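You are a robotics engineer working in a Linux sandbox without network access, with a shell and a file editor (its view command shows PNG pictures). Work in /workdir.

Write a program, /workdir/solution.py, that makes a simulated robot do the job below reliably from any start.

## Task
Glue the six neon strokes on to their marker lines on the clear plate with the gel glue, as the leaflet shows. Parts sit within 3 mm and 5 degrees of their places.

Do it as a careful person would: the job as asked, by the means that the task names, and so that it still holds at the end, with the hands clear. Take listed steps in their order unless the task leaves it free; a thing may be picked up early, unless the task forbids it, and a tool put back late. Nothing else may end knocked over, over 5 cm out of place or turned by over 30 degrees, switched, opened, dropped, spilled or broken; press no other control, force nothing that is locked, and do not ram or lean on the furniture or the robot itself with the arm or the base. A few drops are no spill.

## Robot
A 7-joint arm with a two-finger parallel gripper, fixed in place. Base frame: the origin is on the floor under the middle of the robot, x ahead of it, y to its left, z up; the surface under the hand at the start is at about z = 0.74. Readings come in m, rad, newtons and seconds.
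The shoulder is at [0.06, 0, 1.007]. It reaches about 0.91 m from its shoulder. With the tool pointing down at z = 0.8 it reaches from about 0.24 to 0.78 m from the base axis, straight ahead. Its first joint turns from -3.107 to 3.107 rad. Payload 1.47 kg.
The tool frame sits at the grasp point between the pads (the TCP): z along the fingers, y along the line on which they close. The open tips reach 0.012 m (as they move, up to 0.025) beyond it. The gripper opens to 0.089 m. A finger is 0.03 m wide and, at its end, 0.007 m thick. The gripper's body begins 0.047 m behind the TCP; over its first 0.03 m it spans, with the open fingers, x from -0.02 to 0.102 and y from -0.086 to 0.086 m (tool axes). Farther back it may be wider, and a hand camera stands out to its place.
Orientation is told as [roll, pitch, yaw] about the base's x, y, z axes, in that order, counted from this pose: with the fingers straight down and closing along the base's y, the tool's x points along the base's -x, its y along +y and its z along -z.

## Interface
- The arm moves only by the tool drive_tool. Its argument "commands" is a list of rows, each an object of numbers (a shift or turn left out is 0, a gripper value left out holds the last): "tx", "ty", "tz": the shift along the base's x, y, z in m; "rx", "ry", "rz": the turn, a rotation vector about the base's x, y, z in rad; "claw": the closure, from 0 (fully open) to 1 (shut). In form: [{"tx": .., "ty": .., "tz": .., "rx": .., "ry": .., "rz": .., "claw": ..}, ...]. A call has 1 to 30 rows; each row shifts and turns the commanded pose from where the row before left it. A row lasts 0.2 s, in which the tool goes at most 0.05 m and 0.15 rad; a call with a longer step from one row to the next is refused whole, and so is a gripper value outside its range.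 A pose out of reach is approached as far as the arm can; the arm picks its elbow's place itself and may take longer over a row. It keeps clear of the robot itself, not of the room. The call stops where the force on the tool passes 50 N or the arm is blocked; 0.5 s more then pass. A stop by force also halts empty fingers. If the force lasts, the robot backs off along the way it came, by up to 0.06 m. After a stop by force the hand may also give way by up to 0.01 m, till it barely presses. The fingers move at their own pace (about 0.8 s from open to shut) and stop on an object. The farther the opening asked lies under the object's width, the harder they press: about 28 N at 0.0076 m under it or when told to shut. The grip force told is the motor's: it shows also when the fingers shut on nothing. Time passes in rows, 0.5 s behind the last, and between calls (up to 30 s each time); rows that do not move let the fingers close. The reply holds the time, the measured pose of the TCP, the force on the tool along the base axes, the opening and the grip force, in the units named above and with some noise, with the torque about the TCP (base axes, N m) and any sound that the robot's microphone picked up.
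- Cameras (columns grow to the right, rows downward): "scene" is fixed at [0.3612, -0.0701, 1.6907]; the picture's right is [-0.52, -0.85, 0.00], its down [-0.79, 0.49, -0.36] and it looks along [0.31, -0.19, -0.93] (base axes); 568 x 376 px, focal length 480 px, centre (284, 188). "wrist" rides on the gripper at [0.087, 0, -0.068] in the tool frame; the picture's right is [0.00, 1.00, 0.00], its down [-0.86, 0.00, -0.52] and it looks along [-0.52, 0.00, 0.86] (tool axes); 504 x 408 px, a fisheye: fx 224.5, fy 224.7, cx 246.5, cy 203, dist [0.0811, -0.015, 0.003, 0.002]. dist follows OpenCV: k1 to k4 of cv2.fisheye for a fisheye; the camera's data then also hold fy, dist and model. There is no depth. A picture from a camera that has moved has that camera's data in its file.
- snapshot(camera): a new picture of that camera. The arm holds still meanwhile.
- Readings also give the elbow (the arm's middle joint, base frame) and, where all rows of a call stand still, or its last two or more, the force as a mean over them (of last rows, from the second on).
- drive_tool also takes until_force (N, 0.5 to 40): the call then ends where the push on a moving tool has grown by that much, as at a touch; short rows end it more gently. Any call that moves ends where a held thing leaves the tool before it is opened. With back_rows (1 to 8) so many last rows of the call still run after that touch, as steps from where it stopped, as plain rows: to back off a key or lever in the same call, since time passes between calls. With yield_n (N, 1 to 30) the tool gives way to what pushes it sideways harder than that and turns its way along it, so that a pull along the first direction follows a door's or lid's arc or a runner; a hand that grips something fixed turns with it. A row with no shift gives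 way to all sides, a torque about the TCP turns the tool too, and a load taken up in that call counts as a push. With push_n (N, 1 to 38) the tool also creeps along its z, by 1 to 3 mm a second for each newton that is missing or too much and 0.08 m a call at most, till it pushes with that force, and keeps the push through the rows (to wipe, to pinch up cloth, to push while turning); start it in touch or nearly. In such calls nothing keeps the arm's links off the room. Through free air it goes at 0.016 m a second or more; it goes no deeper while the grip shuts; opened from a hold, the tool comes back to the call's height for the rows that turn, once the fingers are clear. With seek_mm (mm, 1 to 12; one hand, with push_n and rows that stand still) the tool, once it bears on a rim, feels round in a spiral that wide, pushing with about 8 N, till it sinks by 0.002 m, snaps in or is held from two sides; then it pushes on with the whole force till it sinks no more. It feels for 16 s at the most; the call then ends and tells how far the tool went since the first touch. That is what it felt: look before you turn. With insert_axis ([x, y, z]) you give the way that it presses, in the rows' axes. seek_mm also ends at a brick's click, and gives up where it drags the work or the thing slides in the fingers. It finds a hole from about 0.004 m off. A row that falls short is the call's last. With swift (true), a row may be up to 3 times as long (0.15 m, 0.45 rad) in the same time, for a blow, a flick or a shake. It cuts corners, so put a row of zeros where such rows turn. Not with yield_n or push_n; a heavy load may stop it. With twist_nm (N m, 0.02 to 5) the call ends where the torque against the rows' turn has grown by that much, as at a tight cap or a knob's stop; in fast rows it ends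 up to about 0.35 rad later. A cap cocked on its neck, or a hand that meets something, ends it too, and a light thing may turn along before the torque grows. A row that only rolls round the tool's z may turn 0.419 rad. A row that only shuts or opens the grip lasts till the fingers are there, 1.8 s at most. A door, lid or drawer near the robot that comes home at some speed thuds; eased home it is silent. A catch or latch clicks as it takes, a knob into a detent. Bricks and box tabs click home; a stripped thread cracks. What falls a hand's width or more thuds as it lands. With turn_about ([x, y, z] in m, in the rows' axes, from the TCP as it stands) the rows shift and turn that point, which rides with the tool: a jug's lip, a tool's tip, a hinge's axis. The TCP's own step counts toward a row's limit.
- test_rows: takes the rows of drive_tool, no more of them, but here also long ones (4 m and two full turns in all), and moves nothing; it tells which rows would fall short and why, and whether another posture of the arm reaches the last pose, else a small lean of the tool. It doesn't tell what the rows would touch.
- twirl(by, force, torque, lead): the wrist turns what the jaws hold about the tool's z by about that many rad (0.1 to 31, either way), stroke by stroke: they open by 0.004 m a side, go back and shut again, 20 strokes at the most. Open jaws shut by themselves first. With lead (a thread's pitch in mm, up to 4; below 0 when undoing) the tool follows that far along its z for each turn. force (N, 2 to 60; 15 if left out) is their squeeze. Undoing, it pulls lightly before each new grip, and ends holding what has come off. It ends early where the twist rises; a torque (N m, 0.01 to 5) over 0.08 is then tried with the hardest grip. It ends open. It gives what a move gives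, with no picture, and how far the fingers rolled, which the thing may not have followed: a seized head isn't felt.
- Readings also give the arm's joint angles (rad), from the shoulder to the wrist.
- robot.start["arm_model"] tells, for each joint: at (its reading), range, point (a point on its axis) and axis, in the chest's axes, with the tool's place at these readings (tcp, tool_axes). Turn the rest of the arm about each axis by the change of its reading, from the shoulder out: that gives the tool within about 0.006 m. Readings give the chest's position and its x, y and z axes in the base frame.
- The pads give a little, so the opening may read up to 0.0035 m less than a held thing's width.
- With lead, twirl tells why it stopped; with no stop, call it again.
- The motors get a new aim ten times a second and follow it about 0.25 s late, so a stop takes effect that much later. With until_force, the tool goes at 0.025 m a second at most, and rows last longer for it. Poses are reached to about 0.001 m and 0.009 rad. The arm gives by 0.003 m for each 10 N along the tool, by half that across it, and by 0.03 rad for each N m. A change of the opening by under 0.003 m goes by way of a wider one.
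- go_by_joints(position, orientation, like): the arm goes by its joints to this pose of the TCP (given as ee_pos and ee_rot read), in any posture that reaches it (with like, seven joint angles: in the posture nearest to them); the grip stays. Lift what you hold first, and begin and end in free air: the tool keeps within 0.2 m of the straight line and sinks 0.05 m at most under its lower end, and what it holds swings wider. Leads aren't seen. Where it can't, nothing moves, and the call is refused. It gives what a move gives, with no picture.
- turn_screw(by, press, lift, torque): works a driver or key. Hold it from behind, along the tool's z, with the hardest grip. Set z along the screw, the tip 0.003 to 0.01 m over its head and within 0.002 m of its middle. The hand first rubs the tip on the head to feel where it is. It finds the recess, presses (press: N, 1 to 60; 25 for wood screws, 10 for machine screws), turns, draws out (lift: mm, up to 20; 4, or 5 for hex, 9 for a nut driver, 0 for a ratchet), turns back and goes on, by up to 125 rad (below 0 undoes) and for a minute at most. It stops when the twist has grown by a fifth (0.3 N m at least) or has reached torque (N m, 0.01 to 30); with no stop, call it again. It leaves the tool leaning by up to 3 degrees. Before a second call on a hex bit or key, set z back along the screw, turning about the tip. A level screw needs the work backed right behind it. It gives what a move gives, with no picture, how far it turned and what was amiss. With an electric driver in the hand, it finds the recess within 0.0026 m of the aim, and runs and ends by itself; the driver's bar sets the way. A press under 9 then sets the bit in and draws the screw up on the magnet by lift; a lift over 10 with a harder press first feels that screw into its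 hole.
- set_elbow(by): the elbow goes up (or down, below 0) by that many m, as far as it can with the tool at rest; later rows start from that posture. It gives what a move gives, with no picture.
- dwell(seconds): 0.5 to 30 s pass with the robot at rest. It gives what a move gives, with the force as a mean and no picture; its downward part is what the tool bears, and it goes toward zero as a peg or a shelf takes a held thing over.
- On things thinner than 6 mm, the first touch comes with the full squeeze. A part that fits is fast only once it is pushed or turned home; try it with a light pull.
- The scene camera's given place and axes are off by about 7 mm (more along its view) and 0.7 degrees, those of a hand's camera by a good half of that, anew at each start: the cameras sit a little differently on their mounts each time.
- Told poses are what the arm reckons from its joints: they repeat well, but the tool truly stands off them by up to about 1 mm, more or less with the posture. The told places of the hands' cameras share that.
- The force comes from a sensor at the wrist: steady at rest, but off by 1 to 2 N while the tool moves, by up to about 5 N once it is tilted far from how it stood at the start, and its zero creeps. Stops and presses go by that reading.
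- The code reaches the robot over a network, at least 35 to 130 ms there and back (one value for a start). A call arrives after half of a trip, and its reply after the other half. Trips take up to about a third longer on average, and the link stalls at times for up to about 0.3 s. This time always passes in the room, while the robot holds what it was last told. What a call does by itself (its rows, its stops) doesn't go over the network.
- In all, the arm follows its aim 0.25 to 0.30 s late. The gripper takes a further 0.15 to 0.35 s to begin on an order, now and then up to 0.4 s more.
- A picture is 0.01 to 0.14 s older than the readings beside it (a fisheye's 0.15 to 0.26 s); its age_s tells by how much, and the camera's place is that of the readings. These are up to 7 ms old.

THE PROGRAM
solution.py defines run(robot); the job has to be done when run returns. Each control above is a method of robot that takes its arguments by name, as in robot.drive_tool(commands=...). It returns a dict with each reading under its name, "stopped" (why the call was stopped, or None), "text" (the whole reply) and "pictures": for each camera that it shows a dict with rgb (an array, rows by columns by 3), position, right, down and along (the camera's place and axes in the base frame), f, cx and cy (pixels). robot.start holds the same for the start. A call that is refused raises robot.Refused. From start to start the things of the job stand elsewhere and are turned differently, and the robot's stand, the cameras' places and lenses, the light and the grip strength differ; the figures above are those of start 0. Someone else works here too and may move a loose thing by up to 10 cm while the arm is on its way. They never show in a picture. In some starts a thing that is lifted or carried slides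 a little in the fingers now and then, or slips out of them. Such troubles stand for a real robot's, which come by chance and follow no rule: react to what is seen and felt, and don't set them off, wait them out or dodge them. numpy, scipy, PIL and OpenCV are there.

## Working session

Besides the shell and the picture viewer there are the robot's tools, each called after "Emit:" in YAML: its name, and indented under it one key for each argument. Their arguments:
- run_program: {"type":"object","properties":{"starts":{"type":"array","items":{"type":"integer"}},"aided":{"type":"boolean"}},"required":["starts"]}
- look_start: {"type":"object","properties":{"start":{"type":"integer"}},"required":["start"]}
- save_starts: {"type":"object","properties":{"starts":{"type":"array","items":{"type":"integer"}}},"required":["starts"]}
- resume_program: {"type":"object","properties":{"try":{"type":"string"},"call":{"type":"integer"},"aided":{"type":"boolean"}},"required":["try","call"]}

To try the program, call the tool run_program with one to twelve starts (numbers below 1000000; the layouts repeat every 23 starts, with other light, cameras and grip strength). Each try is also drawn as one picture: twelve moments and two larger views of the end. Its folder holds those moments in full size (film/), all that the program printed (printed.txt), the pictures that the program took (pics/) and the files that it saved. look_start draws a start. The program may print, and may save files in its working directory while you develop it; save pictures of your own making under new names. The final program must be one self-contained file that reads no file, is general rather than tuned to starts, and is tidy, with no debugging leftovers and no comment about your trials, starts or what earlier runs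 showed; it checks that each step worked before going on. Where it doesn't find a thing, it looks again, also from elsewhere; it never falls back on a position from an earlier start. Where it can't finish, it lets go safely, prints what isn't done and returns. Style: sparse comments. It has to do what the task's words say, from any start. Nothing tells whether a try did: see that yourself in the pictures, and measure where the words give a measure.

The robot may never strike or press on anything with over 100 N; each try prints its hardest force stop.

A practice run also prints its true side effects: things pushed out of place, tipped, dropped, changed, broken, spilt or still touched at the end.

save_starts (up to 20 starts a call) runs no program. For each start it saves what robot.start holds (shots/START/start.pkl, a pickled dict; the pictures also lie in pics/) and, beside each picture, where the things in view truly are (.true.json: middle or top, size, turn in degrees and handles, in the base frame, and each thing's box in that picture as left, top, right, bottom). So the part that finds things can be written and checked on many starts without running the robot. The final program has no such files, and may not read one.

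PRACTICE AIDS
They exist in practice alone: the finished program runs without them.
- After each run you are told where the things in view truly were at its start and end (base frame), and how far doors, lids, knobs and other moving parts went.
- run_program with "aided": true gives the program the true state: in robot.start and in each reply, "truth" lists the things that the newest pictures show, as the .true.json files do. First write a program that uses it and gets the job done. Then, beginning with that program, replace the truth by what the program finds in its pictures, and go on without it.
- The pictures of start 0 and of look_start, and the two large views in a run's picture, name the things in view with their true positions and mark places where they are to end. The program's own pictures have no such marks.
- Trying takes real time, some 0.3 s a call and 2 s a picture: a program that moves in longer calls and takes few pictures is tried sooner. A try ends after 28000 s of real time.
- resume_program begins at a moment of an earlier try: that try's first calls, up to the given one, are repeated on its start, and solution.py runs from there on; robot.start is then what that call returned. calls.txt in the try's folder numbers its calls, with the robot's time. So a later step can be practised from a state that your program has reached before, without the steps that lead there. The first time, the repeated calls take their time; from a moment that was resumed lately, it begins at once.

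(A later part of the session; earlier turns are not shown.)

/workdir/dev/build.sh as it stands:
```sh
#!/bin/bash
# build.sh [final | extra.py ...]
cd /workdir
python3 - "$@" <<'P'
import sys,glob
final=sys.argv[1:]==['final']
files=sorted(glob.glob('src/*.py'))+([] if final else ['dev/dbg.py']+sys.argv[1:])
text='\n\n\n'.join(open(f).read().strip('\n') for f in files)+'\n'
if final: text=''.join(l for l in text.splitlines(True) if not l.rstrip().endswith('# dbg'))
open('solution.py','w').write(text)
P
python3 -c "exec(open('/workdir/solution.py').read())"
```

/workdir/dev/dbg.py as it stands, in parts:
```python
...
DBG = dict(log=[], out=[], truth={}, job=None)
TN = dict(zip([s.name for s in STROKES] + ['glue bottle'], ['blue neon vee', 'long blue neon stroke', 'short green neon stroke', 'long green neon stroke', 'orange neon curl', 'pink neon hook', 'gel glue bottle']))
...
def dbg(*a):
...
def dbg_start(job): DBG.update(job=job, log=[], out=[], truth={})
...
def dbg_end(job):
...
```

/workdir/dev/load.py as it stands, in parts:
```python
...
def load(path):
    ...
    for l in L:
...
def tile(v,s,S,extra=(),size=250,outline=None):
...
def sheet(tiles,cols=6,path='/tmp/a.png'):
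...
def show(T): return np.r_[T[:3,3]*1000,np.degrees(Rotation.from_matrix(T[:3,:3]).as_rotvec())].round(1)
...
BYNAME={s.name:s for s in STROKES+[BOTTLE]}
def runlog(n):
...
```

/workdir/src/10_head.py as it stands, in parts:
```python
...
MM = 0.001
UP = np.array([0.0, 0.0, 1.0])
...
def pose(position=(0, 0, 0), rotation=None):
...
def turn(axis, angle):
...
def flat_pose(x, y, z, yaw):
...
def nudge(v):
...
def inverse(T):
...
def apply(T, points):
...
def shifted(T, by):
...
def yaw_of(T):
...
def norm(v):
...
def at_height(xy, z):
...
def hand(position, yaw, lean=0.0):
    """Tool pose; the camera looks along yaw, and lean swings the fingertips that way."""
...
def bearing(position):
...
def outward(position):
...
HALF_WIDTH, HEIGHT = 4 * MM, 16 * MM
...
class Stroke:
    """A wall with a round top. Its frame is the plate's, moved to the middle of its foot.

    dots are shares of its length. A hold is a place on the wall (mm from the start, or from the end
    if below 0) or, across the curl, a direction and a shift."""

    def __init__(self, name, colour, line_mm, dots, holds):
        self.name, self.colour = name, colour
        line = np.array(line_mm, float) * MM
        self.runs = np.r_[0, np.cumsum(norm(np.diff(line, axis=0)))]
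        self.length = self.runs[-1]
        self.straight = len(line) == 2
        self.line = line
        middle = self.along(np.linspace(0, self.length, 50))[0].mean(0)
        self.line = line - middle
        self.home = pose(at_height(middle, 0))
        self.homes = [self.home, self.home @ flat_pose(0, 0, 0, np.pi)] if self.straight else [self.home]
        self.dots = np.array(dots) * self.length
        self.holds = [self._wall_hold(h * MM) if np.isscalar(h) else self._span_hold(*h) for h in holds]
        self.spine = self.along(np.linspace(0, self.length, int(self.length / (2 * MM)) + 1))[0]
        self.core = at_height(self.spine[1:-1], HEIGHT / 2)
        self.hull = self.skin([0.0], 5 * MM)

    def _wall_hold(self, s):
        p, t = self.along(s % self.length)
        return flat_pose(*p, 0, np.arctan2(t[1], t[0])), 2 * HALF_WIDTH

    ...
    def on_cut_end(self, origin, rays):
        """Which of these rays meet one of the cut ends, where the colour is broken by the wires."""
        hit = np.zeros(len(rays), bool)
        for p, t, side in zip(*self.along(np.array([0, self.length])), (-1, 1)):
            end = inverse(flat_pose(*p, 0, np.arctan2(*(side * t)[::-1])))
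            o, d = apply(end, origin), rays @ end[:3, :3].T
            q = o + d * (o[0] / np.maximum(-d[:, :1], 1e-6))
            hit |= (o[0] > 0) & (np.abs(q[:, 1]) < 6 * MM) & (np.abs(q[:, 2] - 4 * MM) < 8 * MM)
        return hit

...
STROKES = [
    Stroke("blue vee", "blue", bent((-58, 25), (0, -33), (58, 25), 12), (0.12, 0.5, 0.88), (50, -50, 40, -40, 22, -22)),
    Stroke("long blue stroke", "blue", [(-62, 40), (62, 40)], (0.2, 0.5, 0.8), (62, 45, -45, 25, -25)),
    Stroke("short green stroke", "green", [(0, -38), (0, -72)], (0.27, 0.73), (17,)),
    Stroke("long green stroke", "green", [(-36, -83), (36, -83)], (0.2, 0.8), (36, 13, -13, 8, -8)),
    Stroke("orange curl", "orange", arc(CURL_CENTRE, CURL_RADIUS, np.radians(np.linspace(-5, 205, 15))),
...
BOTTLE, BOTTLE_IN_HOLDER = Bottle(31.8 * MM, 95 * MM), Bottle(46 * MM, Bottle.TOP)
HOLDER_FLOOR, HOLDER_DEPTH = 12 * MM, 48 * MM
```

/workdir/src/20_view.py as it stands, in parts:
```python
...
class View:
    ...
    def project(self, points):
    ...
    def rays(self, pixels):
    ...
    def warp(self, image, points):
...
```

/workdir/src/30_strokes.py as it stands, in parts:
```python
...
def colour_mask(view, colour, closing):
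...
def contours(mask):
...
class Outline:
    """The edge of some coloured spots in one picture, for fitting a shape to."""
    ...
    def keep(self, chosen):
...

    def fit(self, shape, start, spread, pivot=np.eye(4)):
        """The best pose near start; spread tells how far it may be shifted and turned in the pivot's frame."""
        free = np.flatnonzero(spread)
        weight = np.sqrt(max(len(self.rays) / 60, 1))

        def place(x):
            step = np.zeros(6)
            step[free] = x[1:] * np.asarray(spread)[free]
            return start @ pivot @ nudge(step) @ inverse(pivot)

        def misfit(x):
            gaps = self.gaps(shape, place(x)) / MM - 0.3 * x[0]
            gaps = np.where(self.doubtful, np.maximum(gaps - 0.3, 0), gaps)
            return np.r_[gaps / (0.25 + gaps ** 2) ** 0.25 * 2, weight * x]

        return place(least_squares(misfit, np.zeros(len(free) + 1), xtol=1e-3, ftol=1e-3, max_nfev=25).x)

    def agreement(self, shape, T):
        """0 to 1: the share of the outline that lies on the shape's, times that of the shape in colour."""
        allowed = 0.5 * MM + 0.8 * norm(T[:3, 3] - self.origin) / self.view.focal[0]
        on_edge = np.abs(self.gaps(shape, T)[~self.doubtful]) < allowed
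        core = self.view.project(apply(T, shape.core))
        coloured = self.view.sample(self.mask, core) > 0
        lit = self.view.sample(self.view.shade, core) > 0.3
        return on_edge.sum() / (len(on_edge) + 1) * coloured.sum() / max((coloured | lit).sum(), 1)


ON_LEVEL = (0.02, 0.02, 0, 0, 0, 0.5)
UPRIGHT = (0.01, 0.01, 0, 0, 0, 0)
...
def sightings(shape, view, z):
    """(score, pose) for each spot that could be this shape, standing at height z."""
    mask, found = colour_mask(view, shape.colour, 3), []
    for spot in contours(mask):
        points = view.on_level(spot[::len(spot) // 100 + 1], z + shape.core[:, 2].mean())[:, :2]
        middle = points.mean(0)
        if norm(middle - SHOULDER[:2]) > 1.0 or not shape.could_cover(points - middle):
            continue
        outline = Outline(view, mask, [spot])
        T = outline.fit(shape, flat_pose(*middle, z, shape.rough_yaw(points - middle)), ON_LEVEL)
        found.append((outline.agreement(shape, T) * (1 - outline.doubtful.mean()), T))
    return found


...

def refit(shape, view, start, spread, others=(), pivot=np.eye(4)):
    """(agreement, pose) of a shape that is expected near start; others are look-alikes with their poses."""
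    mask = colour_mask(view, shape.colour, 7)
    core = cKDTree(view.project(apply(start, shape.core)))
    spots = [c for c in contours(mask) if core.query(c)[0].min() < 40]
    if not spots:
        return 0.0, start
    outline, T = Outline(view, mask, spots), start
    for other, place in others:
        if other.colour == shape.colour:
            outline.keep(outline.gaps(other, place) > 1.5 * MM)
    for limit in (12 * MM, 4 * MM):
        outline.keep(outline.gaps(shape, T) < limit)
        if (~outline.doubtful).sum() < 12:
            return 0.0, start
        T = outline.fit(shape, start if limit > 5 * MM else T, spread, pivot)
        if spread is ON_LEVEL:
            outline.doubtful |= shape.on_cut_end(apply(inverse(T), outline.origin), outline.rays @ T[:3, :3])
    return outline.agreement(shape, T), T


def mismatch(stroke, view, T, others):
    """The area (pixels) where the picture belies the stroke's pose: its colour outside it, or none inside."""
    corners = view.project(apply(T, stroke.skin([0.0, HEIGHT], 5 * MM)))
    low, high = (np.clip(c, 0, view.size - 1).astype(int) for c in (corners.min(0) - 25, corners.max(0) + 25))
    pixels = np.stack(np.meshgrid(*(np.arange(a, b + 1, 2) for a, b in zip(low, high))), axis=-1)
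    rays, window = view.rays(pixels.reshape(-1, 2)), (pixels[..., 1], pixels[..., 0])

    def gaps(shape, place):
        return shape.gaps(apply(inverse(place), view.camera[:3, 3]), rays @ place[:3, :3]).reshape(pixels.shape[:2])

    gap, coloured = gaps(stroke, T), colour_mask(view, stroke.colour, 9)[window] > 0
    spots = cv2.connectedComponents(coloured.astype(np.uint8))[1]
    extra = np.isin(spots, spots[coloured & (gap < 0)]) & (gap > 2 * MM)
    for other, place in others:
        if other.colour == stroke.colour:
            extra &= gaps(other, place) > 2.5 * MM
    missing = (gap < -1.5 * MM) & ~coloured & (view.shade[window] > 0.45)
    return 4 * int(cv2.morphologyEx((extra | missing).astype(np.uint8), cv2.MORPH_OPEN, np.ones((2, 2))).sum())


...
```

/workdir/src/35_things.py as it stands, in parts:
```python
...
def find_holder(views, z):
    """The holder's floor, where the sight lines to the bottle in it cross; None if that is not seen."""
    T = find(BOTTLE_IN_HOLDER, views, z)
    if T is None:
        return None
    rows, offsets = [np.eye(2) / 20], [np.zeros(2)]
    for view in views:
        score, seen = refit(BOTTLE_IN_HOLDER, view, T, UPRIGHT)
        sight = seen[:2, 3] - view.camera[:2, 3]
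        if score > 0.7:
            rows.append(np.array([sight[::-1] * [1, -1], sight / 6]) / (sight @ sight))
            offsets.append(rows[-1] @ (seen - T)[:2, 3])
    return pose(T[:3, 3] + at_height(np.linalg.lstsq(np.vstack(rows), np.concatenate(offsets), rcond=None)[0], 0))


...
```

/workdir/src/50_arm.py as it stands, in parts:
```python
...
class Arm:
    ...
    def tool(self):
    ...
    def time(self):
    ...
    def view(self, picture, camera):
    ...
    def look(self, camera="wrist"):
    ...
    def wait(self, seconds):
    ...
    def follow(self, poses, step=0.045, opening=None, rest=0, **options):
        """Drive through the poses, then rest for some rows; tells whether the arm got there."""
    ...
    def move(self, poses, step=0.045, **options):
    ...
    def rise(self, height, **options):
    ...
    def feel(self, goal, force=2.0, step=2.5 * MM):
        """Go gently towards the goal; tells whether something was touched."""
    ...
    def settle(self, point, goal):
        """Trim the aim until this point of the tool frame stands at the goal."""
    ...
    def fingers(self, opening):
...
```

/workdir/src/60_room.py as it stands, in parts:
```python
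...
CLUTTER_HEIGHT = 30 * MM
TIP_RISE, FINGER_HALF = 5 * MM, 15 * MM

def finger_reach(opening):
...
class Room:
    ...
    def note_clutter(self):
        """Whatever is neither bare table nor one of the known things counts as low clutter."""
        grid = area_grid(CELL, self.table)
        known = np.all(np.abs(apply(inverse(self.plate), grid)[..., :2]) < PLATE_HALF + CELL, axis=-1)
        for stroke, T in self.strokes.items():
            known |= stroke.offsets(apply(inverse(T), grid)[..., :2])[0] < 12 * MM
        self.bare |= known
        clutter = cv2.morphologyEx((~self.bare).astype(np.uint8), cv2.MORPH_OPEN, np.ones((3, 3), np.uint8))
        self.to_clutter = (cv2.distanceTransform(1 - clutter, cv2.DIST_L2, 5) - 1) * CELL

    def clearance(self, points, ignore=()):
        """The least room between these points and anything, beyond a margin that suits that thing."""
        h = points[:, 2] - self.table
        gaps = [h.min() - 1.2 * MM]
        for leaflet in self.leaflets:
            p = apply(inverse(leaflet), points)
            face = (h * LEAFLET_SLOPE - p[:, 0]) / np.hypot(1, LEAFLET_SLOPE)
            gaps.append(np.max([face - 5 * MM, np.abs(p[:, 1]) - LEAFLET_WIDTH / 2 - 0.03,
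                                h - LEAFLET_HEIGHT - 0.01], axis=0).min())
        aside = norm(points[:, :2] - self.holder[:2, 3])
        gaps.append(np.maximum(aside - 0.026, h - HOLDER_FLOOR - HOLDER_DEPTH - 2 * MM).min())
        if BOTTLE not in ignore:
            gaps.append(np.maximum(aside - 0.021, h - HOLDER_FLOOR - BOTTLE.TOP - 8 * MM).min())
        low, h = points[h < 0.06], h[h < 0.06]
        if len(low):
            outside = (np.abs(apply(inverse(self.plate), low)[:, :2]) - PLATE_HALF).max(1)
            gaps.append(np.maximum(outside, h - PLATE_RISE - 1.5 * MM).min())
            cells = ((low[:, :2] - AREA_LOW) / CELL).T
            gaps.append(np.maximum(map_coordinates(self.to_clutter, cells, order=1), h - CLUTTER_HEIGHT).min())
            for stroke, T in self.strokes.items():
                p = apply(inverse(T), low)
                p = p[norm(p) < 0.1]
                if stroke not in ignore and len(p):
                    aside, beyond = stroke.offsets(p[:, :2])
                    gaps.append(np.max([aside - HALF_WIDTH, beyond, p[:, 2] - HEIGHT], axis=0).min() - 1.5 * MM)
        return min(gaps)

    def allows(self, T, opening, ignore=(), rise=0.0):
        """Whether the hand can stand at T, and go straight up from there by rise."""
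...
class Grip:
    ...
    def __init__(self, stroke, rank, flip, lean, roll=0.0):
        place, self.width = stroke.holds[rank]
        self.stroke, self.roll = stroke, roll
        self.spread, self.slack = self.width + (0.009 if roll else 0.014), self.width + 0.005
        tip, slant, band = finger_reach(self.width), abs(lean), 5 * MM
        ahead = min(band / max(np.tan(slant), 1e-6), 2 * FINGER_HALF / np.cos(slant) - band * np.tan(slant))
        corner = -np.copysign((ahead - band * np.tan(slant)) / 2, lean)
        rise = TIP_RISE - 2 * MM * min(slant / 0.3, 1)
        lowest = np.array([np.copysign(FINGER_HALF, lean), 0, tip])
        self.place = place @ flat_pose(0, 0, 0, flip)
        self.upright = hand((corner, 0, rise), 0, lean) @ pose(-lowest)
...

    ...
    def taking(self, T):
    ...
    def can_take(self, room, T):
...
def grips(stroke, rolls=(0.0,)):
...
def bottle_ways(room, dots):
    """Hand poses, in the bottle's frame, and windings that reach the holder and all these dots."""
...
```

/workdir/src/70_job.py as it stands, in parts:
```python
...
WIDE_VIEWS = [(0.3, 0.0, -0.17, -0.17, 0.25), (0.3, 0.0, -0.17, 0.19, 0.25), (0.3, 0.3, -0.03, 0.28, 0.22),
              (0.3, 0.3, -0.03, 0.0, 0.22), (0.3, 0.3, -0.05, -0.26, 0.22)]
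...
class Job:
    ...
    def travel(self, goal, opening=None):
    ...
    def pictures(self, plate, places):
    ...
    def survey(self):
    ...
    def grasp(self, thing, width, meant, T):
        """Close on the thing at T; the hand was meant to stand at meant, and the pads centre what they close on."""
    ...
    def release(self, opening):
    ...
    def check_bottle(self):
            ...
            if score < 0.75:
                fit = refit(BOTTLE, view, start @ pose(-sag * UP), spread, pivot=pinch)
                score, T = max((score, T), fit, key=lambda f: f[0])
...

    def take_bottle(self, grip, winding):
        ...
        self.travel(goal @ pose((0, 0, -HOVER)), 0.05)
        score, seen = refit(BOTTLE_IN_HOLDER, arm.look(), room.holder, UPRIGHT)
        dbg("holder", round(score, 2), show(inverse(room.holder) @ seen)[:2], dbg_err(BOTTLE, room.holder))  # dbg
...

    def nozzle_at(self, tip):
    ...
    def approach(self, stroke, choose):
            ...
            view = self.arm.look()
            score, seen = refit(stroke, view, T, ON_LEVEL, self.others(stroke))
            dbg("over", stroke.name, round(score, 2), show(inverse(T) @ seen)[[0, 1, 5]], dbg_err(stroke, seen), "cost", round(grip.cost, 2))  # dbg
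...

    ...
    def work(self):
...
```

View /tmp/a.png

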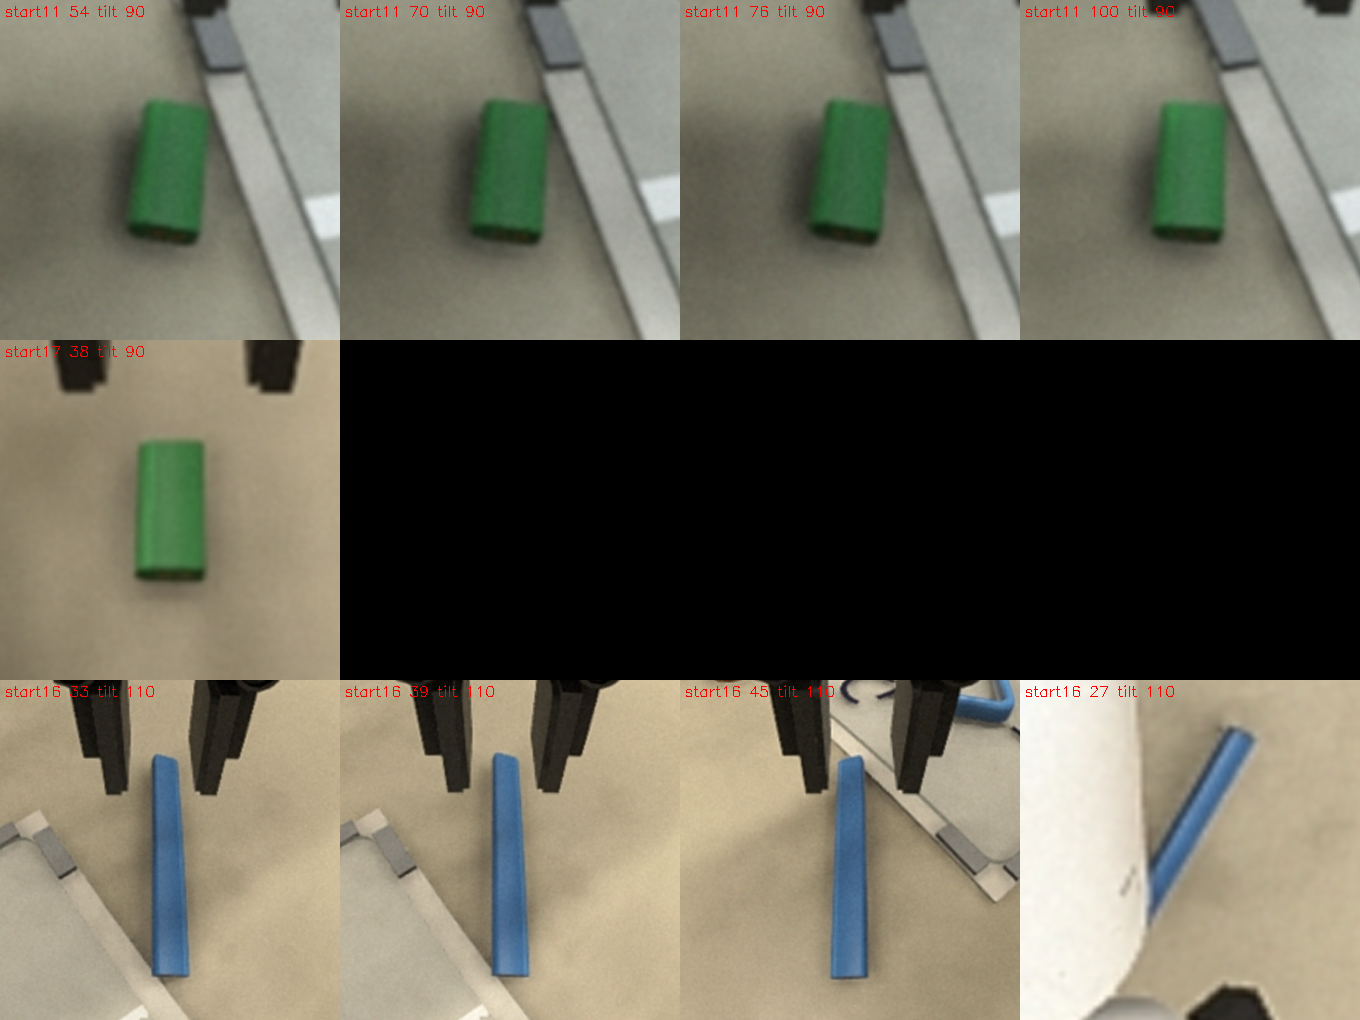

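```bash
cd /workdir; python3 - <<'P'
exec(open('/workdir/dev/load.py').read())
L=runlog('024_start17'); print(L[38]['T']['short green neon stroke'], L[38]['time']); print(show(L[38]['tool']))
L=runlog('024_start16'); print(L[33]['T']['long blue neon stroke'], L[33]['time'])
L=runlog('024_start14'); print([l['T']['gel glue bottle'] for l in L if 'gel glue bottle' in l['T']][-1]); print(L[5]['T'].keys())
P
grep -n "^.* 29[01]\.. s\|28[4-9]\.. s" runs/024_start17/calls.txt; grep "6[56][0-9]\.. s" runs/024_start14/calls.txt | tail -12 | head -6; cat dev/exp_post.py | head -30
```

```text
{'name': 'short green neon stroke', 'centre': [0.325, -0.175, 0.744], 'size': [0.008, 0.034, 0.016], 'yaw': -62.0, 'tilt': 90, 'foot_top_z': [0.74, 0.748]} 290.6
[ 327.  -175.1  828.8 -117.4  136.3    0.2]
{'name': 'long blue neon stroke', 'centre': [0.568, 0.074, 0.745], 'size': [0.124, 0.008, 0.016], 'yaw': -36.0, 'tilt': 110, 'foot_top_z': [0.739, 0.752]} 244.9
{'name': 'gel glue bottle', 'centre': [0.629, -0.061, 0.753], 'size': [0.026, 0.026, 0.097], 'yaw': 159.0, 'tilt': 90, 'foot_top_z': [0.736, 0.77]}
dict_keys(['blue neon vee', 'long blue neon stroke', 'short green neon stroke', 'long green neon stroke', 'orange neon curl', 'pink neon hook', 'marked clear plate', 'gel glue bottle', 'cocktail sign leaflet'])
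198:198 284.8 s drive_tool
199:199 284.9 s snapshot
200:200 284.9 s snapshot
201:201 286.0 s dwell
202:202 287.2 s drive_tool
203:203 287.3 s test_rows
204:204 288.8 s drive_tool
205:205 288.9 s snapshot
206:206 288.9 s test_rows
207:207 290.6 s drive_tool
208:208 290.6 s snapshot
209:209 290.7 s test_rows
454 655.0 s drive_tool
455 656.7 s drive_tool
456 657.9 s drive_tool
457 659.3 s drive_tool
458 660.9 s drive_tool
459 661.0 s snapshot
def run(robot):
    a=Arm(robot)
    np.set_printoptions(precision=2,suppress=True)
    def go(v):
        T=from_polar(np.array(v,float)); t=a.time
        ps=sweep(a.polar,to_polar(T),0.0,0)+[T]
        rows=[r for A,B in zip([a.aim]+ps,ps) for r in rows_between(A,B,0.049)]
        tr=robot.test_rows(commands=rows[:30])
        ok=a.follow(ps,0.049); print(v,ok,a.reading['joint angles'],len(rows),round(a.time-t,1),'' if ok else tr)
        return tr
    print(go([.55,0,.9,0,0,3]))
    for v in [[.55,0,.9,0,0,5.9],[.55,.5,.9,0,0,5.9],[.55,-.6,.9,0,0,5.9],[.55,.6,.9,0,0,5.9],[.7,-.6,.8,0,0,5.9],[.55,0,.9,0,0,3],[.55,0,.9,0,0,0.35],[.55,.6,.9,0,0,0.35],[.55,-.6,.9,0,0,0.35],[.3,-.6,.8,0,0,0.35],[.3,.6,.8,0,0,0.35],[.6,0,.85,0,-.5,0.35],[.6,0,.85,.3,0,0.35],[.6,0,.85,-.3,0,0.35],[.6,0,.85,0,0,0.35]]:
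        go(v)
    t=a.time; T=from_polar([.55,.3,.9,0,0,4]); r=robot.go_by_joints(position=T[:3,3].tolist(),orientation=Rotation.from_matrix(T[:3,:3]@DOWN).as_euler('xyz').tolist(),like=[.3,.3,0,1.7,0,1,np.pi-4]); print(r['joint angles'],r['time_s']-t,r['ee_pos'],T[:3,3])
```

```bash
cd /workdir; cat > dev/exp_flip.py <<'P'
def run(robot):
    robot.start = {**robot.dwell(seconds=0.5), 'pictures': robot.snapshot(camera='wrist')['pictures']}
    a = Arm(robot)
    def truth():
        return [t for t in robot.snapshot(camera='wrist')['truth'] if 'short green' in t['name']][0]
    yaw = np.radians(82); side = turn('z', yaw) @ np.array([0, 1.0, 0])
    a.fingers(0.05)
    for path in ([(2, 0), (4, 2), (6, 4), (8, 6), (10, 7), (13, 8), (16, 8)], [(2, 0), (3, 1.5), (4, 4), (5, 6), (7, 7), (10, 7), (14, 7)]):
        t = truth(); print(t['centre'], t['tilt'])
        if t['tilt'] < 10: break
        p = at_height(t['centre'][:2], 0.74 + finger_reach(0.05) + 1.2 * MM) - side * (a.opening / 2 - 10 * MM)
        a.move([hand(p + 0.03 * UP, yaw), hand(p + 0.003 * UP, yaw)], 0.02)
        a.settle((0, 0, 0), p + 0.003 * UP)
        print(a.feel(shifted(a.aim, -0.008 * UP), step=1.5 * MM), a.tool[2, 3] - p[2])
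        a.rise(1.5 * MM); p0 = a.aim; T0 = a.tool
        for f, u in path:
            a.follow([shifted(p0, -side * f * MM + u * MM * UP)])
            t = truth(); print(f, u, ((a.tool - T0)[:3, 3] @ np.array([-side, UP]).T * 1000).round(1), t['centre'], t['tilt'], a.reading['wrist_force'])
        a.move([shifted(a.aim, side * 0.004), shifted(a.aim, side * 0.004 + 0.04 * UP)])
    print(truth())
P
dev/build.sh dev/exp_flip.py
```

```text
(no output)
```

Emit:
resume_program:
  try: "024_start17"
  call: 207
  aided: true

```text
start 17: the program ran to its end; ended at 317 s after 44 calls; force stops 0; side effects: none; picture: runs/025_start17/film.png
truly, at the start (base frame, m): blue neon vee middle [0.531, 0.087, 0.748], turned 92.0 degrees; long blue neon stroke middle [0.398, 0.098, 0.748], turned 3.0 degrees; short green neon stroke middle [0.403, -0.115, 0.748], turned -160.0 degrees; long green neon stroke middle [0.722, -0.206, 0.748], turned -28.0 degrees; orange neon curl middle [0.726, 0.131, 0.748], turned 142.0 degrees; pink neon hook middle [0.573, -0.341, 0.748], turned 19.0 degrees; gel glue bottle middle [0.685, -0.325, 0.8], turned -90.0 degrees; marked clear plate middle [0.57, -0.13, 0.745], turned -90.0 degrees
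truly, at the end (base frame, m): blue neon vee middle [0.568, -0.13, 0.755], turned -90.0 degrees; long blue neon stroke middle [0.611, -0.13, 0.755], turned -90.0 degrees; short green neon stroke middle [0.33, -0.176, 0.744], turned 9.0 degrees; long green neon stroke middle [0.722, -0.206, 0.748], turned -28.0 degrees; orange neon curl middle [0.726, 0.131, 0.748], turned 142.0 degrees; pink neon hook middle [0.573, -0.341, 0.748], turned 19.0 degrees; marked clear plate middle [0.571, -0.13, 0.745], turned -90.0 degrees; gel glue bottle middle [0.685, -0.324, 0.8], turned -91.0 degrees
[0.325, -0.175, 0.744] 90
True -0.0005760717092264667
2 0 [2.1 0.1] [0.325, -0.175, 0.744] 90 [0.2, -0.5, 0.1]
4 2 [4.2 2.3] [0.327, -0.175, 0.744] 90 [0.4, -0.4, -0.1]
6 4 [5.9 4.1] [0.328, -0.176, 0.744] 90 [0.3, -0.6, -0.1]
8 6 [8.1 6. ] [0.328, -0.176, 0.744] 90 [0.2, -0.4, 0.1]
10 7 [10.3  7.4] [0.328, -0.176, 0.744] 90 [0.0, -0.4, 0.0]
13 8 [13.7  8.5] [0.328, -0.176, 0.744] 90 [0.4, -0.4, 0.0]
16 8 [16.   8.4] [0.328, -0.176, 0.744] 90 [0.4, -0.4, -0.1]
[0.328, -0.176, 0.744] 90
True -0.0006760717092265667
2 0 [ 2.1 -0.2] [0.328, -0.176, 0.744] 90 [0.3, -0.6, -0.2]
3 1.5 [3.1 1.9] [0.329, -0.176, 0.744] 90 [0.3, -0.5, -0.1]
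4 4 [4.1 4. ] [0.33, -0.176, 0.744] 90 [0.4, -0.7, -0.3]
5 6 [5.2 5.9] [0.33, -0.176, 0.744] 90 [0.1, -0.5, -0.1]
7 7 [7.3 7.2] [0.33, -0.176, 0.744] 90 [0.4, -0.7, 0.1]
10 7 [10.4  6.9] [0.33, -0.176, 0.744] 90 [0.3, -0.5, -0.2]
14 7 [13.7  6.8] [0.33, -0.176, 0.744] 90 [0.2, -0.4, -0.3]
{'name': 'short green neon stroke', 'centre': [0.33, -0.176, 0.744], 'size': [0.008, 0.034, 0.016], 'yaw': 9.0, 'tilt': 90, 'foot_top_z': [0.74, 0.748]}
```

```bash
cd /workdir
cat > dev/ed.py <<'P'
def sub(path, old, new):
    path='/workdir/'+path; t=open(path).read()
    assert t.count(old)==1, (path, t.count(old), old[:70])
    open(path,'w').write(t.replace(old,new))
def between(path, a, b, new):
    path='/workdir/'+path; t=open(path).read()
    i=t.index(a); j=t.index(b,i) if b else len(t)
    open(path,'w').write(t[:i]+new+t[j:])
H,V,S,G,A,R,J=('src/'+n+'.py' for n in ('10_head','20_view','30_strokes','35_things','50_arm','60_room','70_job'))
P
python3 - <<'P'
exec(open('/workdir/dev/ed.py').read())
sub(H,'''    if below 0) or, across the curl, a direction and a shift."""
''','''    if below 0) or, across the curl, a direction and a shift."""
    half, height, tip_rise = HALF_WIDTH, HEIGHT, 4 * MM
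''')
sub(H,"self.core = at_height(self.spine[1:-1], HEIGHT / 2)","self.core = at_height(self.spine[1:-1], self.height / 2)")
sub(H,"np.arctan2(t[1], t[0])), 2 * HALF_WIDTH","np.arctan2(t[1], t[0])), 2 * self.half")
sub(H,"(np.abs(q[:, 1]) < 6 * MM)","(np.abs(q[:, 1]) < self.half + 2 * MM)")
sub(H,'''HOLDER_FLOOR, HOLDER_DEPTH = 12 * MM, 48 * MM
''','''HOLDER_FLOOR, HOLDER_DEPTH = 12 * MM, 48 * MM


class Fallen(Stroke):
    """Something straight that lies on its side: a stroke with its round edge to +y, the bottle with its nozzle to +x.

    upright is the thing's own frame in this one."""

    def __init__(self, thing):
        self.thing, angles = thing, np.radians(np.arange(0, 181, 15))
        if thing is BOTTLE:
            length, self.half, self.height = thing.TOP - thing.low, thing.RADIUS, 2 * thing.RADIUS
            self.left = self.half * np.sin(angles)
            self.right = -self.left
            self.upright = pose((thing.TOP - length / 2, 0, self.half), turn("y", -np.pi / 2) @ turn("z", np.pi))
        else:
            length, self.half, self.height, self.tip_rise = thing.length, HEIGHT / 2, 2 * HALF_WIDTH, 1.5 * MM
            self.left, self.right = self.half - HALF_WIDTH * (1 - np.sin(angles)), -self.half
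            self.upright = pose((0, -self.half, HALF_WIDTH), turn("x", -np.pi / 2)) @ inverse(thing.holds[0][0])
        self.levels = self.height * (1 - np.cos(angles)) / 2
        super().__init__(thing.name, thing.colour, [(0, 0), (length / MM, 0)], (),
                         length / MM * np.array([0.5, 0.35, 0.65, 0.2, 0.8, 0.05, 0.95]))

    def gaps(self, origin, rays):
        runs = (origin[2] - self.levels) / np.maximum(-rays[:, 2:], 0.05)
        x, y = origin[0] + rays[:, :1] * runs, origin[1] + rays[:, 1:2] * runs
        return np.max([y - self.left, self.right - y, np.abs(x) - self.length / 2], axis=0).min(1)


FALLEN = {thing: Fallen(thing) for thing in [BOTTLE] + [s for s in STROKES if s.straight]}
''')
between(S,"    def fit(self, shape, start","    def agreement(",'')
sub(S,'''ON_LEVEL = (0.02''','''def fit(shape, outlines, start, spread, pivot=np.eye(4)):
    """The best pose near start; spread tells how far it may be shifted and turned in the pivot's frame."""
    free, doubtful = np.flatnonzero(spread), np.concatenate([o.doubtful for o in outlines])
    weight = np.sqrt(max(len(doubtful) / len(outlines) / 60, 1))

    def place(x):
        step = np.zeros(6)
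        step[free] = x[1:] * np.asarray(spread)[free]
        return start @ pivot @ nudge(step) @ inverse(pivot)

    def misfit(x):
        T = place(x)
        gaps = np.concatenate([o.gaps(shape, T) for o in outlines]) / MM - 0.3 * x[0]
        gaps = np.where(doubtful, np.maximum(gaps - 0.3, 0), gaps)
        return np.r_[gaps / (0.25 + gaps ** 2) ** 0.25 * 2, weight * x]

    return place(least_squares(misfit, np.zeros(len(free) + 1), xtol=1e-3, ftol=1e-3, max_nfev=25).x)


ANYHOW = (0.02, 0.02, 0.01, 0.1, 0.15, 0.5)
ON_LEVEL = (0.02''')
sub(S,"T = outline.fit(shape, flat_pose(","T = fit(shape, [outline], flat_pose(")
between(S,"def refit(","def mismatch(",'''def outline_near(shape, view, T, others):
    """The outline of the shape's colour around T, less that of look-alikes; None if there is none."""
    mask = colour_mask(view, shape.colour, 7)
    core = cKDTree(view.project(apply(T, shape.core)))
    spots = [c for c in contours(mask) if core.query(c)[0].min() < 40]
    if not spots:
        return None
    outline = Outline(view, mask, spots)
    for other, place in others:
        if other.colour == shape.colour:
            outline.keep(outline.gaps(other, place) > 1.5 * MM)
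    return outline


def refit(shape, views, start, spread, others=(), pivot=np.eye(4)):
    """(agreement, pose) of a shape that is expected near start; others are look-alikes with their poses."""
    outlines, T = [o for o in (outline_near(shape, view, start, others) for view in views) if o], start
    for limit in (12 * MM, 4 * MM):
        for outline in outlines:
            outline.keep(outline.gaps(shape, T) < limit)
        outlines = [o for o in outlines if (~o.doubtful).sum() >= 12]
        if len(outlines) < min(len(views), 2):
            return 0.0, start
        T = fit(shape, outlines, start if limit > 5 * MM else T, spread, pivot)
        if spread in (ON_LEVEL, ANYHOW):
            for o in outlines:
                o.doubtful |= shape.on_cut_end(apply(inverse(T), o.origin), o.rays @ T[:3, :3])
    return np.mean([o.agreement(shape, T) for o in outlines]), T


''')
sub(G,"refit(BOTTLE_IN_HOLDER, view, T, UPRIGHT)","refit(BOTTLE_IN_HOLDER, [view], T, UPRIGHT)")
sub(R,"TIP_RISE, FINGER_HALF = 5 * MM, 15 * MM","FINGER_HALF = 15 * MM")
sub(R,"rise = TIP_RISE - 2 * MM * min(slant / 0.3, 1)","rise = min(stroke.tip_rise, (4 - min(slant / 0.3, 1)) * MM)")
sub(R,"[0] < 12 * MM","[0] < stroke.half + 8 * MM")
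sub(R,"gaps.append(np.max([aside - HALF_WIDTH, beyond, p[:, 2] - HEIGHT], axis=0).min() - 1.5 * MM)","gaps.append(np.max([aside - stroke.half, beyond, p[:, 2] - stroke.height], axis=0).min() - 1.5 * MM)")
t=open(J).read()
for a,b in [("refit(BOTTLE, view,","refit(BOTTLE, [view],"),("refit(BOTTLE_IN_HOLDER, arm.look(),","refit(BOTTLE_IN_HOLDER, [arm.look()],"),("refit(stroke, view,","refit(stroke, [view],")]: t=t.replace(a,b)
open(J,'w').write(t)
P
cat > dev/exp_fall.py <<'P'
def close_views(job, place):
    views = []
    for winding in (0.5, 2.0, 4.3, 5.8):
        yaw = bearing(place) + winding
        goal = hand(at_height(place[:2], job.room.table + 0.085) + turn("z", yaw) @ (0.015, 0, 0), yaw)
        for _ in range(25):
            if job.room.allows(goal, 0.08): break
            goal = shifted(goal, (UP / 3 - outward(place)) * 0.01)
        job.travel(goal, 0.08); views.append(job.arm.look())
    return views
def truth_of(job, thing):
    for cam in ('wrist', 'scene'):
        t = [t for t in job.arm.robot.snapshot(camera=cam)['truth'] if t['name'] == TN[thing.name]]
        if t: return t[0]
def run(robot):
    job = Job(robot); dbg_start(job); job.survey(); arm, room = job.arm, job.room
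    rng = np.random.default_rng(int(room.plate[0, 3] * 1e5)); notes = []
    try:
        for s in STROKES[1:4]:
            T = room.strokes[s]
            g = next((g for g in sorted(grips(s), key=lambda g: g.cost) if g.cost == 0 and g.can_take(room, T)), None)
            if g is None: continue
            P = shifted(g.taking(T), 7 * MM * UP); job.travel(shifted(P, 0.04 * UP), 0.03); arm.move([P], 0.02)
            side = P[:3, 1] * rng.choice([-1, 1]); arm.move([shifted(P, side * 0.02)], 0.01); arm.fingers(0.05); arm.rise(0.04)
            t = truth_of(job, s); k = len(DBG['log']); close_views(job, np.array(t['centre']))
            notes.append((s.name, k, side, t)); dbg(s.name, t['tilt'])
        grip, winding = next(bottle_ways(room, [room.plate[:3, 3]]))
        job.take_bottle(grip, winding); share = rng.uniform(0.3, 1.0)
        job.travel(job.nozzle_at(room.holder[:3, 3] * (1 - share) + room.plate[:3, 3] * share + 0.05 * UP)); job.release(0.06); arm.wait(4)
        t = truth_of(job, BOTTLE); k = len(DBG['log']); close_views(job, np.array(t['centre'])); notes.append((BOTTLE.name, k, None, t))
        job.pictures(room.plate, WIDE_VIEWS)
    except Trouble as e: print(e)
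    pickle.dump((notes, room.table), open('notes.pkl', 'wb')); dbg_end(job)
P
dev/build.sh dev/exp_fall.py
```

```text
(no output)
```

Emit:
run_program:
  starts: [2,5,6,7,10,12]
  aided: true

```text
start 2: the program ran to its end; ended at 190 s after 129 calls; force stops 0; side effects: none; picture: runs/026_start2/film.png
truly, at the start (base frame, m): blue neon vee middle [0.683, 0.091, 0.748], turned 148.0 degrees; long blue neon stroke middle [0.464, 0.025, 0.748], turned -80.0 degrees; short green neon stroke middle [0.465, -0.401, 0.748], turned -41.0 degrees; long green neon stroke middle [0.713, -0.223, 0.748], turned 76.0 degrees; orange neon curl middle [0.705, -0.02, 0.748], turned 92.0 degrees; pink neon hook middle [0.608, -0.427, 0.748], turned 27.0 degrees; marked clear plate middle [0.57, -0.18, 0.745], turned -90.0 degrees; gel glue bottle middle [0.685, -0.375, 0.8], turned -90.0 degrees
truly, at the end (base frame, m): blue neon vee middle [0.683, 0.091, 0.748], turned 148.0 degrees; long blue neon stroke middle [0.453, 0.024, 0.744], turned -80.0 degrees; short green neon stroke middle [0.473, -0.408, 0.744], turned 139.0 degrees; long green neon stroke middle [0.723, -0.226, 0.744], turned 76.0 degrees; orange neon curl middle [0.705, -0.02, 0.748], turned 92.0 degrees; pink neon hook middle [0.608, -0.427, 0.748], turned 27.0 degrees; gel glue bottle middle [0.627, -0.318, 0.753], turned 178.0 degrees; marked clear plate middle [0.57, -0.18, 0.745], turned -90.0 degrees; green neon reel middle [0.845, -0.625, 0.758], turned -84.0 degrees; cocktail sign leaflet middle [0.86, -0.204, 0.873], turned -88.0 degrees

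start 5: the program ran to its end; ended at 166 s after 106 calls; force stops 0; side effects: none; picture: runs/026_start5/film.png
truly, at the start (base frame, m): blue neon vee middle [0.626, 0.016, 0.748], turned 84.0 degrees; long blue neon stroke middle [0.37, -0.082, 0.748], turned -3.0 degrees; short green neon stroke middle [0.425, -0.178, 0.748], turned -116.0 degrees; long green neon stroke middle [0.708, -0.503, 0.748], turned -8.0 degrees; orange neon curl middle [0.701, 0.046, 0.748], turned -98.0 degrees; pink neon hook middle [0.416, -0.393, 0.748], turned 85.0 degrees; new module middle [0.57, 0.275, 0.749], turned -84.0 degrees; arrow sign board middle [0.62, 0.465, 0.763], turned -90.0 degrees; scrap tray middle [0.695, 0.235, 0.752], turned -90.0 degrees
truly, at the end (base frame, m): blue neon vee middle [0.626, 0.016, 0.748], turned 84.0 degrees; long blue neon stroke middle [0.369, -0.093, 0.744], turned -3.0 degrees; short green neon stroke middle [0.421, -0.188, 0.744], turned 64.0 degrees; long green neon stroke middle [0.708, -0.503, 0.748], turned -8.0 degrees; orange neon curl middle [0.701, 0.046, 0.748], turned -98.0 degrees; pink neon hook middle [0.416, -0.393, 0.748], turned 85.0 degrees; gel glue bottle middle [0.645, -0.307, 0.753], turned -57.0 degrees; marked clear plate middle [0.62, -0.18, 0.745], turned -90.0 degrees; cocktail sign leaflet middle [0.893, -0.289, 0.873], turned -95.0 degrees; green neon reel middle [0.895, -0.625, 0.758], turned -84.0 degrees

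start 6: the program ran to its end; ended at 162 s after 107 calls; force stops 0; side effects: none; picture: runs/026_start6/film.png
truly, at the start (base frame, m): blue neon vee middle [0.601, 0.115, 0.748], turned 159.0 degrees; long blue neon stroke middle [0.341, 0.055, 0.748], turned 152.0 degrees; short green neon stroke middle [0.405, -0.174, 0.748], turned 122.0 degrees; long green neon stroke middle [0.69, -0.403, 0.748], turned -24.0 degrees; orange neon curl middle [0.404, 0.194, 0.748], turned -62.0 degrees; pink neon hook middle [0.421, -0.258, 0.748], turned -96.0 degrees; gel glue bottle middle [0.685, -0.275, 0.8], turned -90.0 degrees; marked clear plate middle [0.57, -0.08, 0.745], turned -90.0 degrees
truly, at the end (base frame, m): blue neon vee middle [0.601, 0.115, 0.748], turned 159.0 degrees; long blue neon stroke middle [0.346, 0.064, 0.744], turned 152.0 degrees; short green neon stroke middle [0.399, -0.165, 0.744], turned -58.0 degrees; long green neon stroke middle [0.69, -0.403, 0.748], turned -24.0 degrees; orange neon curl middle [0.404, 0.194, 0.748], turned -62.0 degrees; pink neon hook middle [0.421, -0.258, 0.748], turned -96.0 degrees; gel glue bottle middle [0.587, -0.099, 0.76], turned -163.0 degrees; marked clear plate middle [0.57, -0.08, 0.745], turned -90.0 degrees; green neon reel middle [0.845, -0.525, 0.758], turned -84.0 degrees; cocktail sign leaflet middle [0.843, -0.07, 0.873], turned -96.0 degrees

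start 7: the program ran to its end; ended at 189 s after 128 calls; force stops 0; side effects: none; picture: runs/026_start7/film.png
truly, at the start (base frame, m): blue neon vee middle [0.645, 0.041, 0.748], turned 128.0 degrees; long blue neon stroke middle [0.46, -0.025, 0.748], turned 33.0 degrees; short green neon stroke middle [0.576, -0.073, 0.748], turned -49.0 degrees; long green neon stroke middle [0.512, -0.513, 0.748], turned -102.0 degrees; orange neon curl middle [0.416, 0.061, 0.748], turned -95.0 degrees; pink neon hook middle [0.387, -0.198, 0.748], turned 9.0 degrees; new module middle [0.52, 0.225, 0.749], turned -84.0 degrees; arrow sign board middle [0.57, 0.415, 0.763], turned -90.0 degrees; scrap tray middle [0.645, 0.185, 0.752], turned -90.0 degrees; grey hood middle [0.585, 0.605, 0.754], turned -86.0 degrees
truly, at the end (base frame, m): blue neon vee middle [0.645, 0.041, 0.748], turned 128.0 degrees; long blue neon stroke middle [0.541, -0.044, 0.748], turned 33.0 degrees; short green neon stroke middle [0.583, -0.081, 0.744], turned 131.0 degrees; long green neon stroke middle [0.523, -0.515, 0.744], turned -102.0 degrees; orange neon curl middle [0.416, 0.061, 0.748], turned -95.0 degrees; pink neon hook middle [0.387, -0.198, 0.748], turned 9.0 degrees; gel glue bottle middle [0.627, -0.359, 0.753], turned -35.0 degrees; marked clear plate middle [0.57, -0.23, 0.745], turned -90.0 degrees; green neon reel middle [0.845, -0.675, 0.758], turned -84.0 degrees

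start 10: the program ran to its end; ended at 197 s after 127 calls; force stops 0; side effects: none; picture: runs/026_start10/film.png
truly, at the start (base frame, m): blue neon vee middle [0.494, 0.079, 0.748], turned 55.0 degrees; long blue neon stroke middle [0.392, -0.088, 0.748], turned -56.0 degrees; short green neon stroke middle [0.391, -0.333, 0.748], turned -38.0 degrees; long green neon stroke middle [0.533, -0.513, 0.748], turned -11.0 degrees; orange neon curl middle [0.64, 0.051, 0.748], turned -131.0 degrees; pink neon hook middle [0.581, -0.388, 0.748], turned 47.0 degrees; new module middle [0.52, 0.275, 0.749], turned -84.0 degrees; scrap tray middle [0.645, 0.235, 0.752], turned -90.0 degrees
truly, at the end (base frame, m): blue neon vee middle [0.494, 0.079, 0.748], turned 55.0 degrees; long blue neon stroke middle [0.401, -0.083, 0.744], turned -56.0 degrees; short green neon stroke middle [0.383, -0.327, 0.744], turned 142.0 degrees; long green neon stroke middle [0.531, -0.524, 0.744], turned -11.0 degrees; orange neon curl middle [0.64, 0.051, 0.748], turned -131.0 degrees; pink neon hook middle [0.581, -0.388, 0.748], turned 47.0 degrees; gel glue bottle middle [0.658, -0.343, 0.753], turned -42.0 degrees; marked clear plate middle [0.57, -0.18, 0.745], turned -90.0 degrees; cocktail sign leaflet middle [0.825, -0.191, 0.873], turned -87.0 degrees; green neon reel middle [0.845, -0.625, 0.758], turned -84.0 degrees

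start 12: the program ran to its end; ended at 163 s after 108 calls; force stops 0; side effects: none; picture: runs/026_start12/film.png
truly, at the start (base frame, m): blue neon vee middle [0.683, 0.136, 0.748], turned 75.0 degrees; long blue neon stroke middle [0.461, -0.125, 0.748], turned -56.0 degrees; short green neon stroke middle [0.463, -0.198, 0.748], turned -91.0 degrees; long green neon stroke middle [0.682, -0.431, 0.748], turned -176.0 degrees; orange neon curl middle [0.497, 0.078, 0.748], turned 51.0 degrees; pink neon hook middle [0.591, -0.409, 0.748], turned -142.0 degrees; marked clear plate middle [0.67, -0.13, 0.745], turned -90.0 degrees; new module middle [0.62, 0.325, 0.749], turned -84.0 degrees
truly, at the end (base frame, m): blue neon vee middle [0.683, 0.136, 0.748], turned 75.0 degrees; long blue neon stroke middle [0.47, -0.119, 0.744], turned -56.0 degrees; short green neon stroke middle [0.463, -0.188, 0.744], turned 89.0 degrees; long green neon stroke middle [0.682, -0.431, 0.748], turned -176.0 degrees; orange neon curl middle [0.497, 0.078, 0.748], turned 51.0 degrees; pink neon hook middle [0.591, -0.409, 0.748], turned -142.0 degrees; gel glue bottle middle [0.686, -0.147, 0.76], turned -6.0 degrees; marked clear plate middle [0.67, -0.13, 0.745], turned -90.0 degrees; cocktail sign leaflet middle [0.955, -0.2, 0.873], turned -88.0 degrees; green neon reel middle [0.945, -0.575, 0.758], turned -84.0 degrees
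```

```bash
cd /workdir; cat > dev/t39.py <<'P'
exec(open('/workdir/dev/load.py').read())
import os,sys,time
def fallcases():
    for d in sorted(glob.glob('runs/026_*')):
        L=runlog(os.path.basename(d)); notes,table=pickle.load(open(d+'/notes.pkl','rb'))
        for name,k,side,t in notes:
            if t['tilt']>45: yield d[-7:],BYNAME[name],L[k:k+4],side,t,table
if __name__=='__main__':
  tiles=[]
  for d,s,ls,side,t,table in fallcases():
    F=FALLEN[s]; V=[l['v'] for l in ls]; t0=time.time()
    seen=[x for v in V for x in sightings(F,v,table) if norm(x[1][:2,3]-t['centre'][:2])<.05]
    if not seen: print(d,s.name,'none'); continue
    sc,T=max(seen,key=lambda x:x[0]); res=[]
    if side is not None and T[:3,1]@side<0: T=T@flat_pose(0,0,0,np.pi)
    if side is None and T[:2,0]@(T[:2,3]-t['centre'][:2])>0: T=T@flat_pose(0,0,0,np.pi)
    for flip in (0,np.pi):
        a,X=refit(F,V,T@flat_pose(0,0,0,flip),ANYHOW)
        O=[outline_near(F,v,X,[]) for v in V]; g=np.concatenate([o.gaps(F,X)[~o.doubtful] for o in O if o]); g=g[abs(g)<3*MM]*1000
        res.append((round(a,2),round(np.abs(g-np.median(g)).mean(),3),show(inverse(flat_pose(*T[:2,3],table,yaw_of(T)+flip))@X)[2:5]))
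        if not flip: X0=X
    print(d,s.name[:9],np.round([x[0] for x in seen],2),*res[0],'|',*res[1],round(time.time()-t0,1))
    if s.name.startswith(sys.argv[1]): tiles+=[tile(v,F,X0,size=330) for v in V]
  sheet(tiles[:16],4)
P
python3 dev/t39.py short
```

```text
start10 long blue [0.99 0.99 0.99 0.99] 0.99 0.202 [  1.3 -11.    0.2] | 0.99 0.196 [ 0.6 10.1 -0.1] 0.2
start10 short gre [0.97 0.98 0.99 0.99] 0.98 0.21 [ 0.7 -7.1  1. ] | 0.98 0.187 [ 1.  -0.4 -0.9] 0.2
start10 long gree [0.99 1.   0.96 1.  ] 0.98 0.265 [  1.1 -13.1   0.3] | 0.99 0.211 [ 0.3  6.1 -0.4] 0.2
start10 glue bott [0.66 0.86 0.68 0.76] 0.92 0.455 [ 1.3 -4.9  0.5] | 0.92 0.455 [ 1.3  4.9 -0.5] 0.2
start12 long blue [0.99 0.99 0.99 0.99] 0.99 0.178 [  0.9 -10.7  -0.2] | 0.99 0.163 [ 0.3 10.8  0.2] 0.2
start12 short gre [0.95 0.99 0.99 0.99] 0.98 0.3 [ 0.5  8.1 -0.1] | 0.98 0.265 [ 0.  12.8  0.1] 0.2
start12 glue bott [0.13 0.47 0.1  0.05] 0.83 0.503 [7.8 4.5 0.3] | 0.83 0.503 [ 7.8 -4.5 -0.3] 0.2
_start2 long blue [0.99 0.99 0.98 0.99] 0.99 0.14 [ 1.6 -4.6  0.1] | 0.99 0.138 [ 1.8  3.9 -0.2] 0.2
_start2 short gre [0.96 0.98 0.99 0.99] 0.98 0.203 [0.4 1.9 0.1] | 0.98 0.282 [ 0.  -3.2 -0.1] 0.2
_start2 long gree [1.   0.99 0.99 0.99] 0.99 0.226 [0.3 5.5 0.1] | 0.99 0.34 [-0.3 -0.3 -0.1] 0.2
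_start2 glue bott [0.91 0.94 0.59 0.84] 0.78 0.618 [-0.2 -3.7 -1.6] | 0.78 0.618 [-0.2  3.7  1.6] 0.2
_start5 long blue [0.99 0.98 0.99 0.99] 0.99 0.283 [-0.2  6.3  0.3] | 0.98 0.275 [  1.1 -13.1  -0.2] 0.2
_start5 short gre [0.97 0.99 0.99 0.99] 0.99 0.266 [0.3 1.8 0.2] | 0.97 0.244 [ 0.9 -6.9 -0. ] 0.2
_start5 glue bott [0.94 0.83 0.84 0.95] 0.88 0.427 [ 0.4  0.6 -0.7] | 0.88 0.427 [ 0.4 -0.6  0.7] 0.2
_start6 long blue [0.99 0.99 0.99 0.99] 0.98 0.216 [-1.  -2.4  0.1] | 0.94 0.395 [-1.4 15.3 -0.1] 0.2
_start6 short gre [0.98 0.99 0.99 0.99] 0.99 0.235 [-0.6  8.1 -0.1] | 0.99 0.271 [  0.3 -11.2   0.5] 0.2
_start6 glue bott [0.21 0.49 0.22 0.14] 0.91 0.402 [ 6.8  1.4 -0.4] | 0.91 0.402 [ 6.8 -1.4  0.4] 0.2
_start7 short gre [0.97 0.99 0.99 0.99] 0.99 0.252 [  0.2 -10.6   0.4] | 0.99 0.257 [-0.3  2.6 -0.3] 0.2
_start7 long gree [0.97 1.   0.98 0.99] 0.98 0.309 [  1.  -14.6  -0.2] | 0.98 0.295 [0.1 4.7 0.3] 0.2
_start7 glue bott [0.98 0.94 0.66 0.91] 0.91 0.406 [-0.3 -0.4 -0.4] | 0.91 0.406 [-0.3  0.4  0.4] 0.2
```

```bash
cd /workdir; cat > dev/t40.py <<'P'
__name__='x'; exec(open('/workdir/dev/t39.py').read())
rows=[]
for d,s,ls,side,t,table in fallcases():
    if side is None or s.name.startswith('long blue'): continue
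    F=FALLEN[s]; V=[l['v'] for l in ls]
    sc,T=max([x for v in V for x in sightings(F,v,table) if norm(x[1][:2,3]-t['centre'][:2])<.05],key=lambda x:x[0])
    if T[:3,1]@side<0: T=T@flat_pose(0,0,0,np.pi)
    T=refit(F,V,T,ON_LEVEL)[1]
    g=at_height(np.stack(np.meshgrid(np.linspace(-.04,.04,340)*(.6 if F.length<.04 else 1.1),np.linspace(.017,-.017,150)),-1),8*MM)
    rows+=[np.clip(v.warp(v.rgb,apply(T,g))[...,::-1]*1.3,0,255).astype(np.uint8) for v in V]
sheet(rows[:32],4)
P
python3 dev/t40.py
```

```text
(no output)
```

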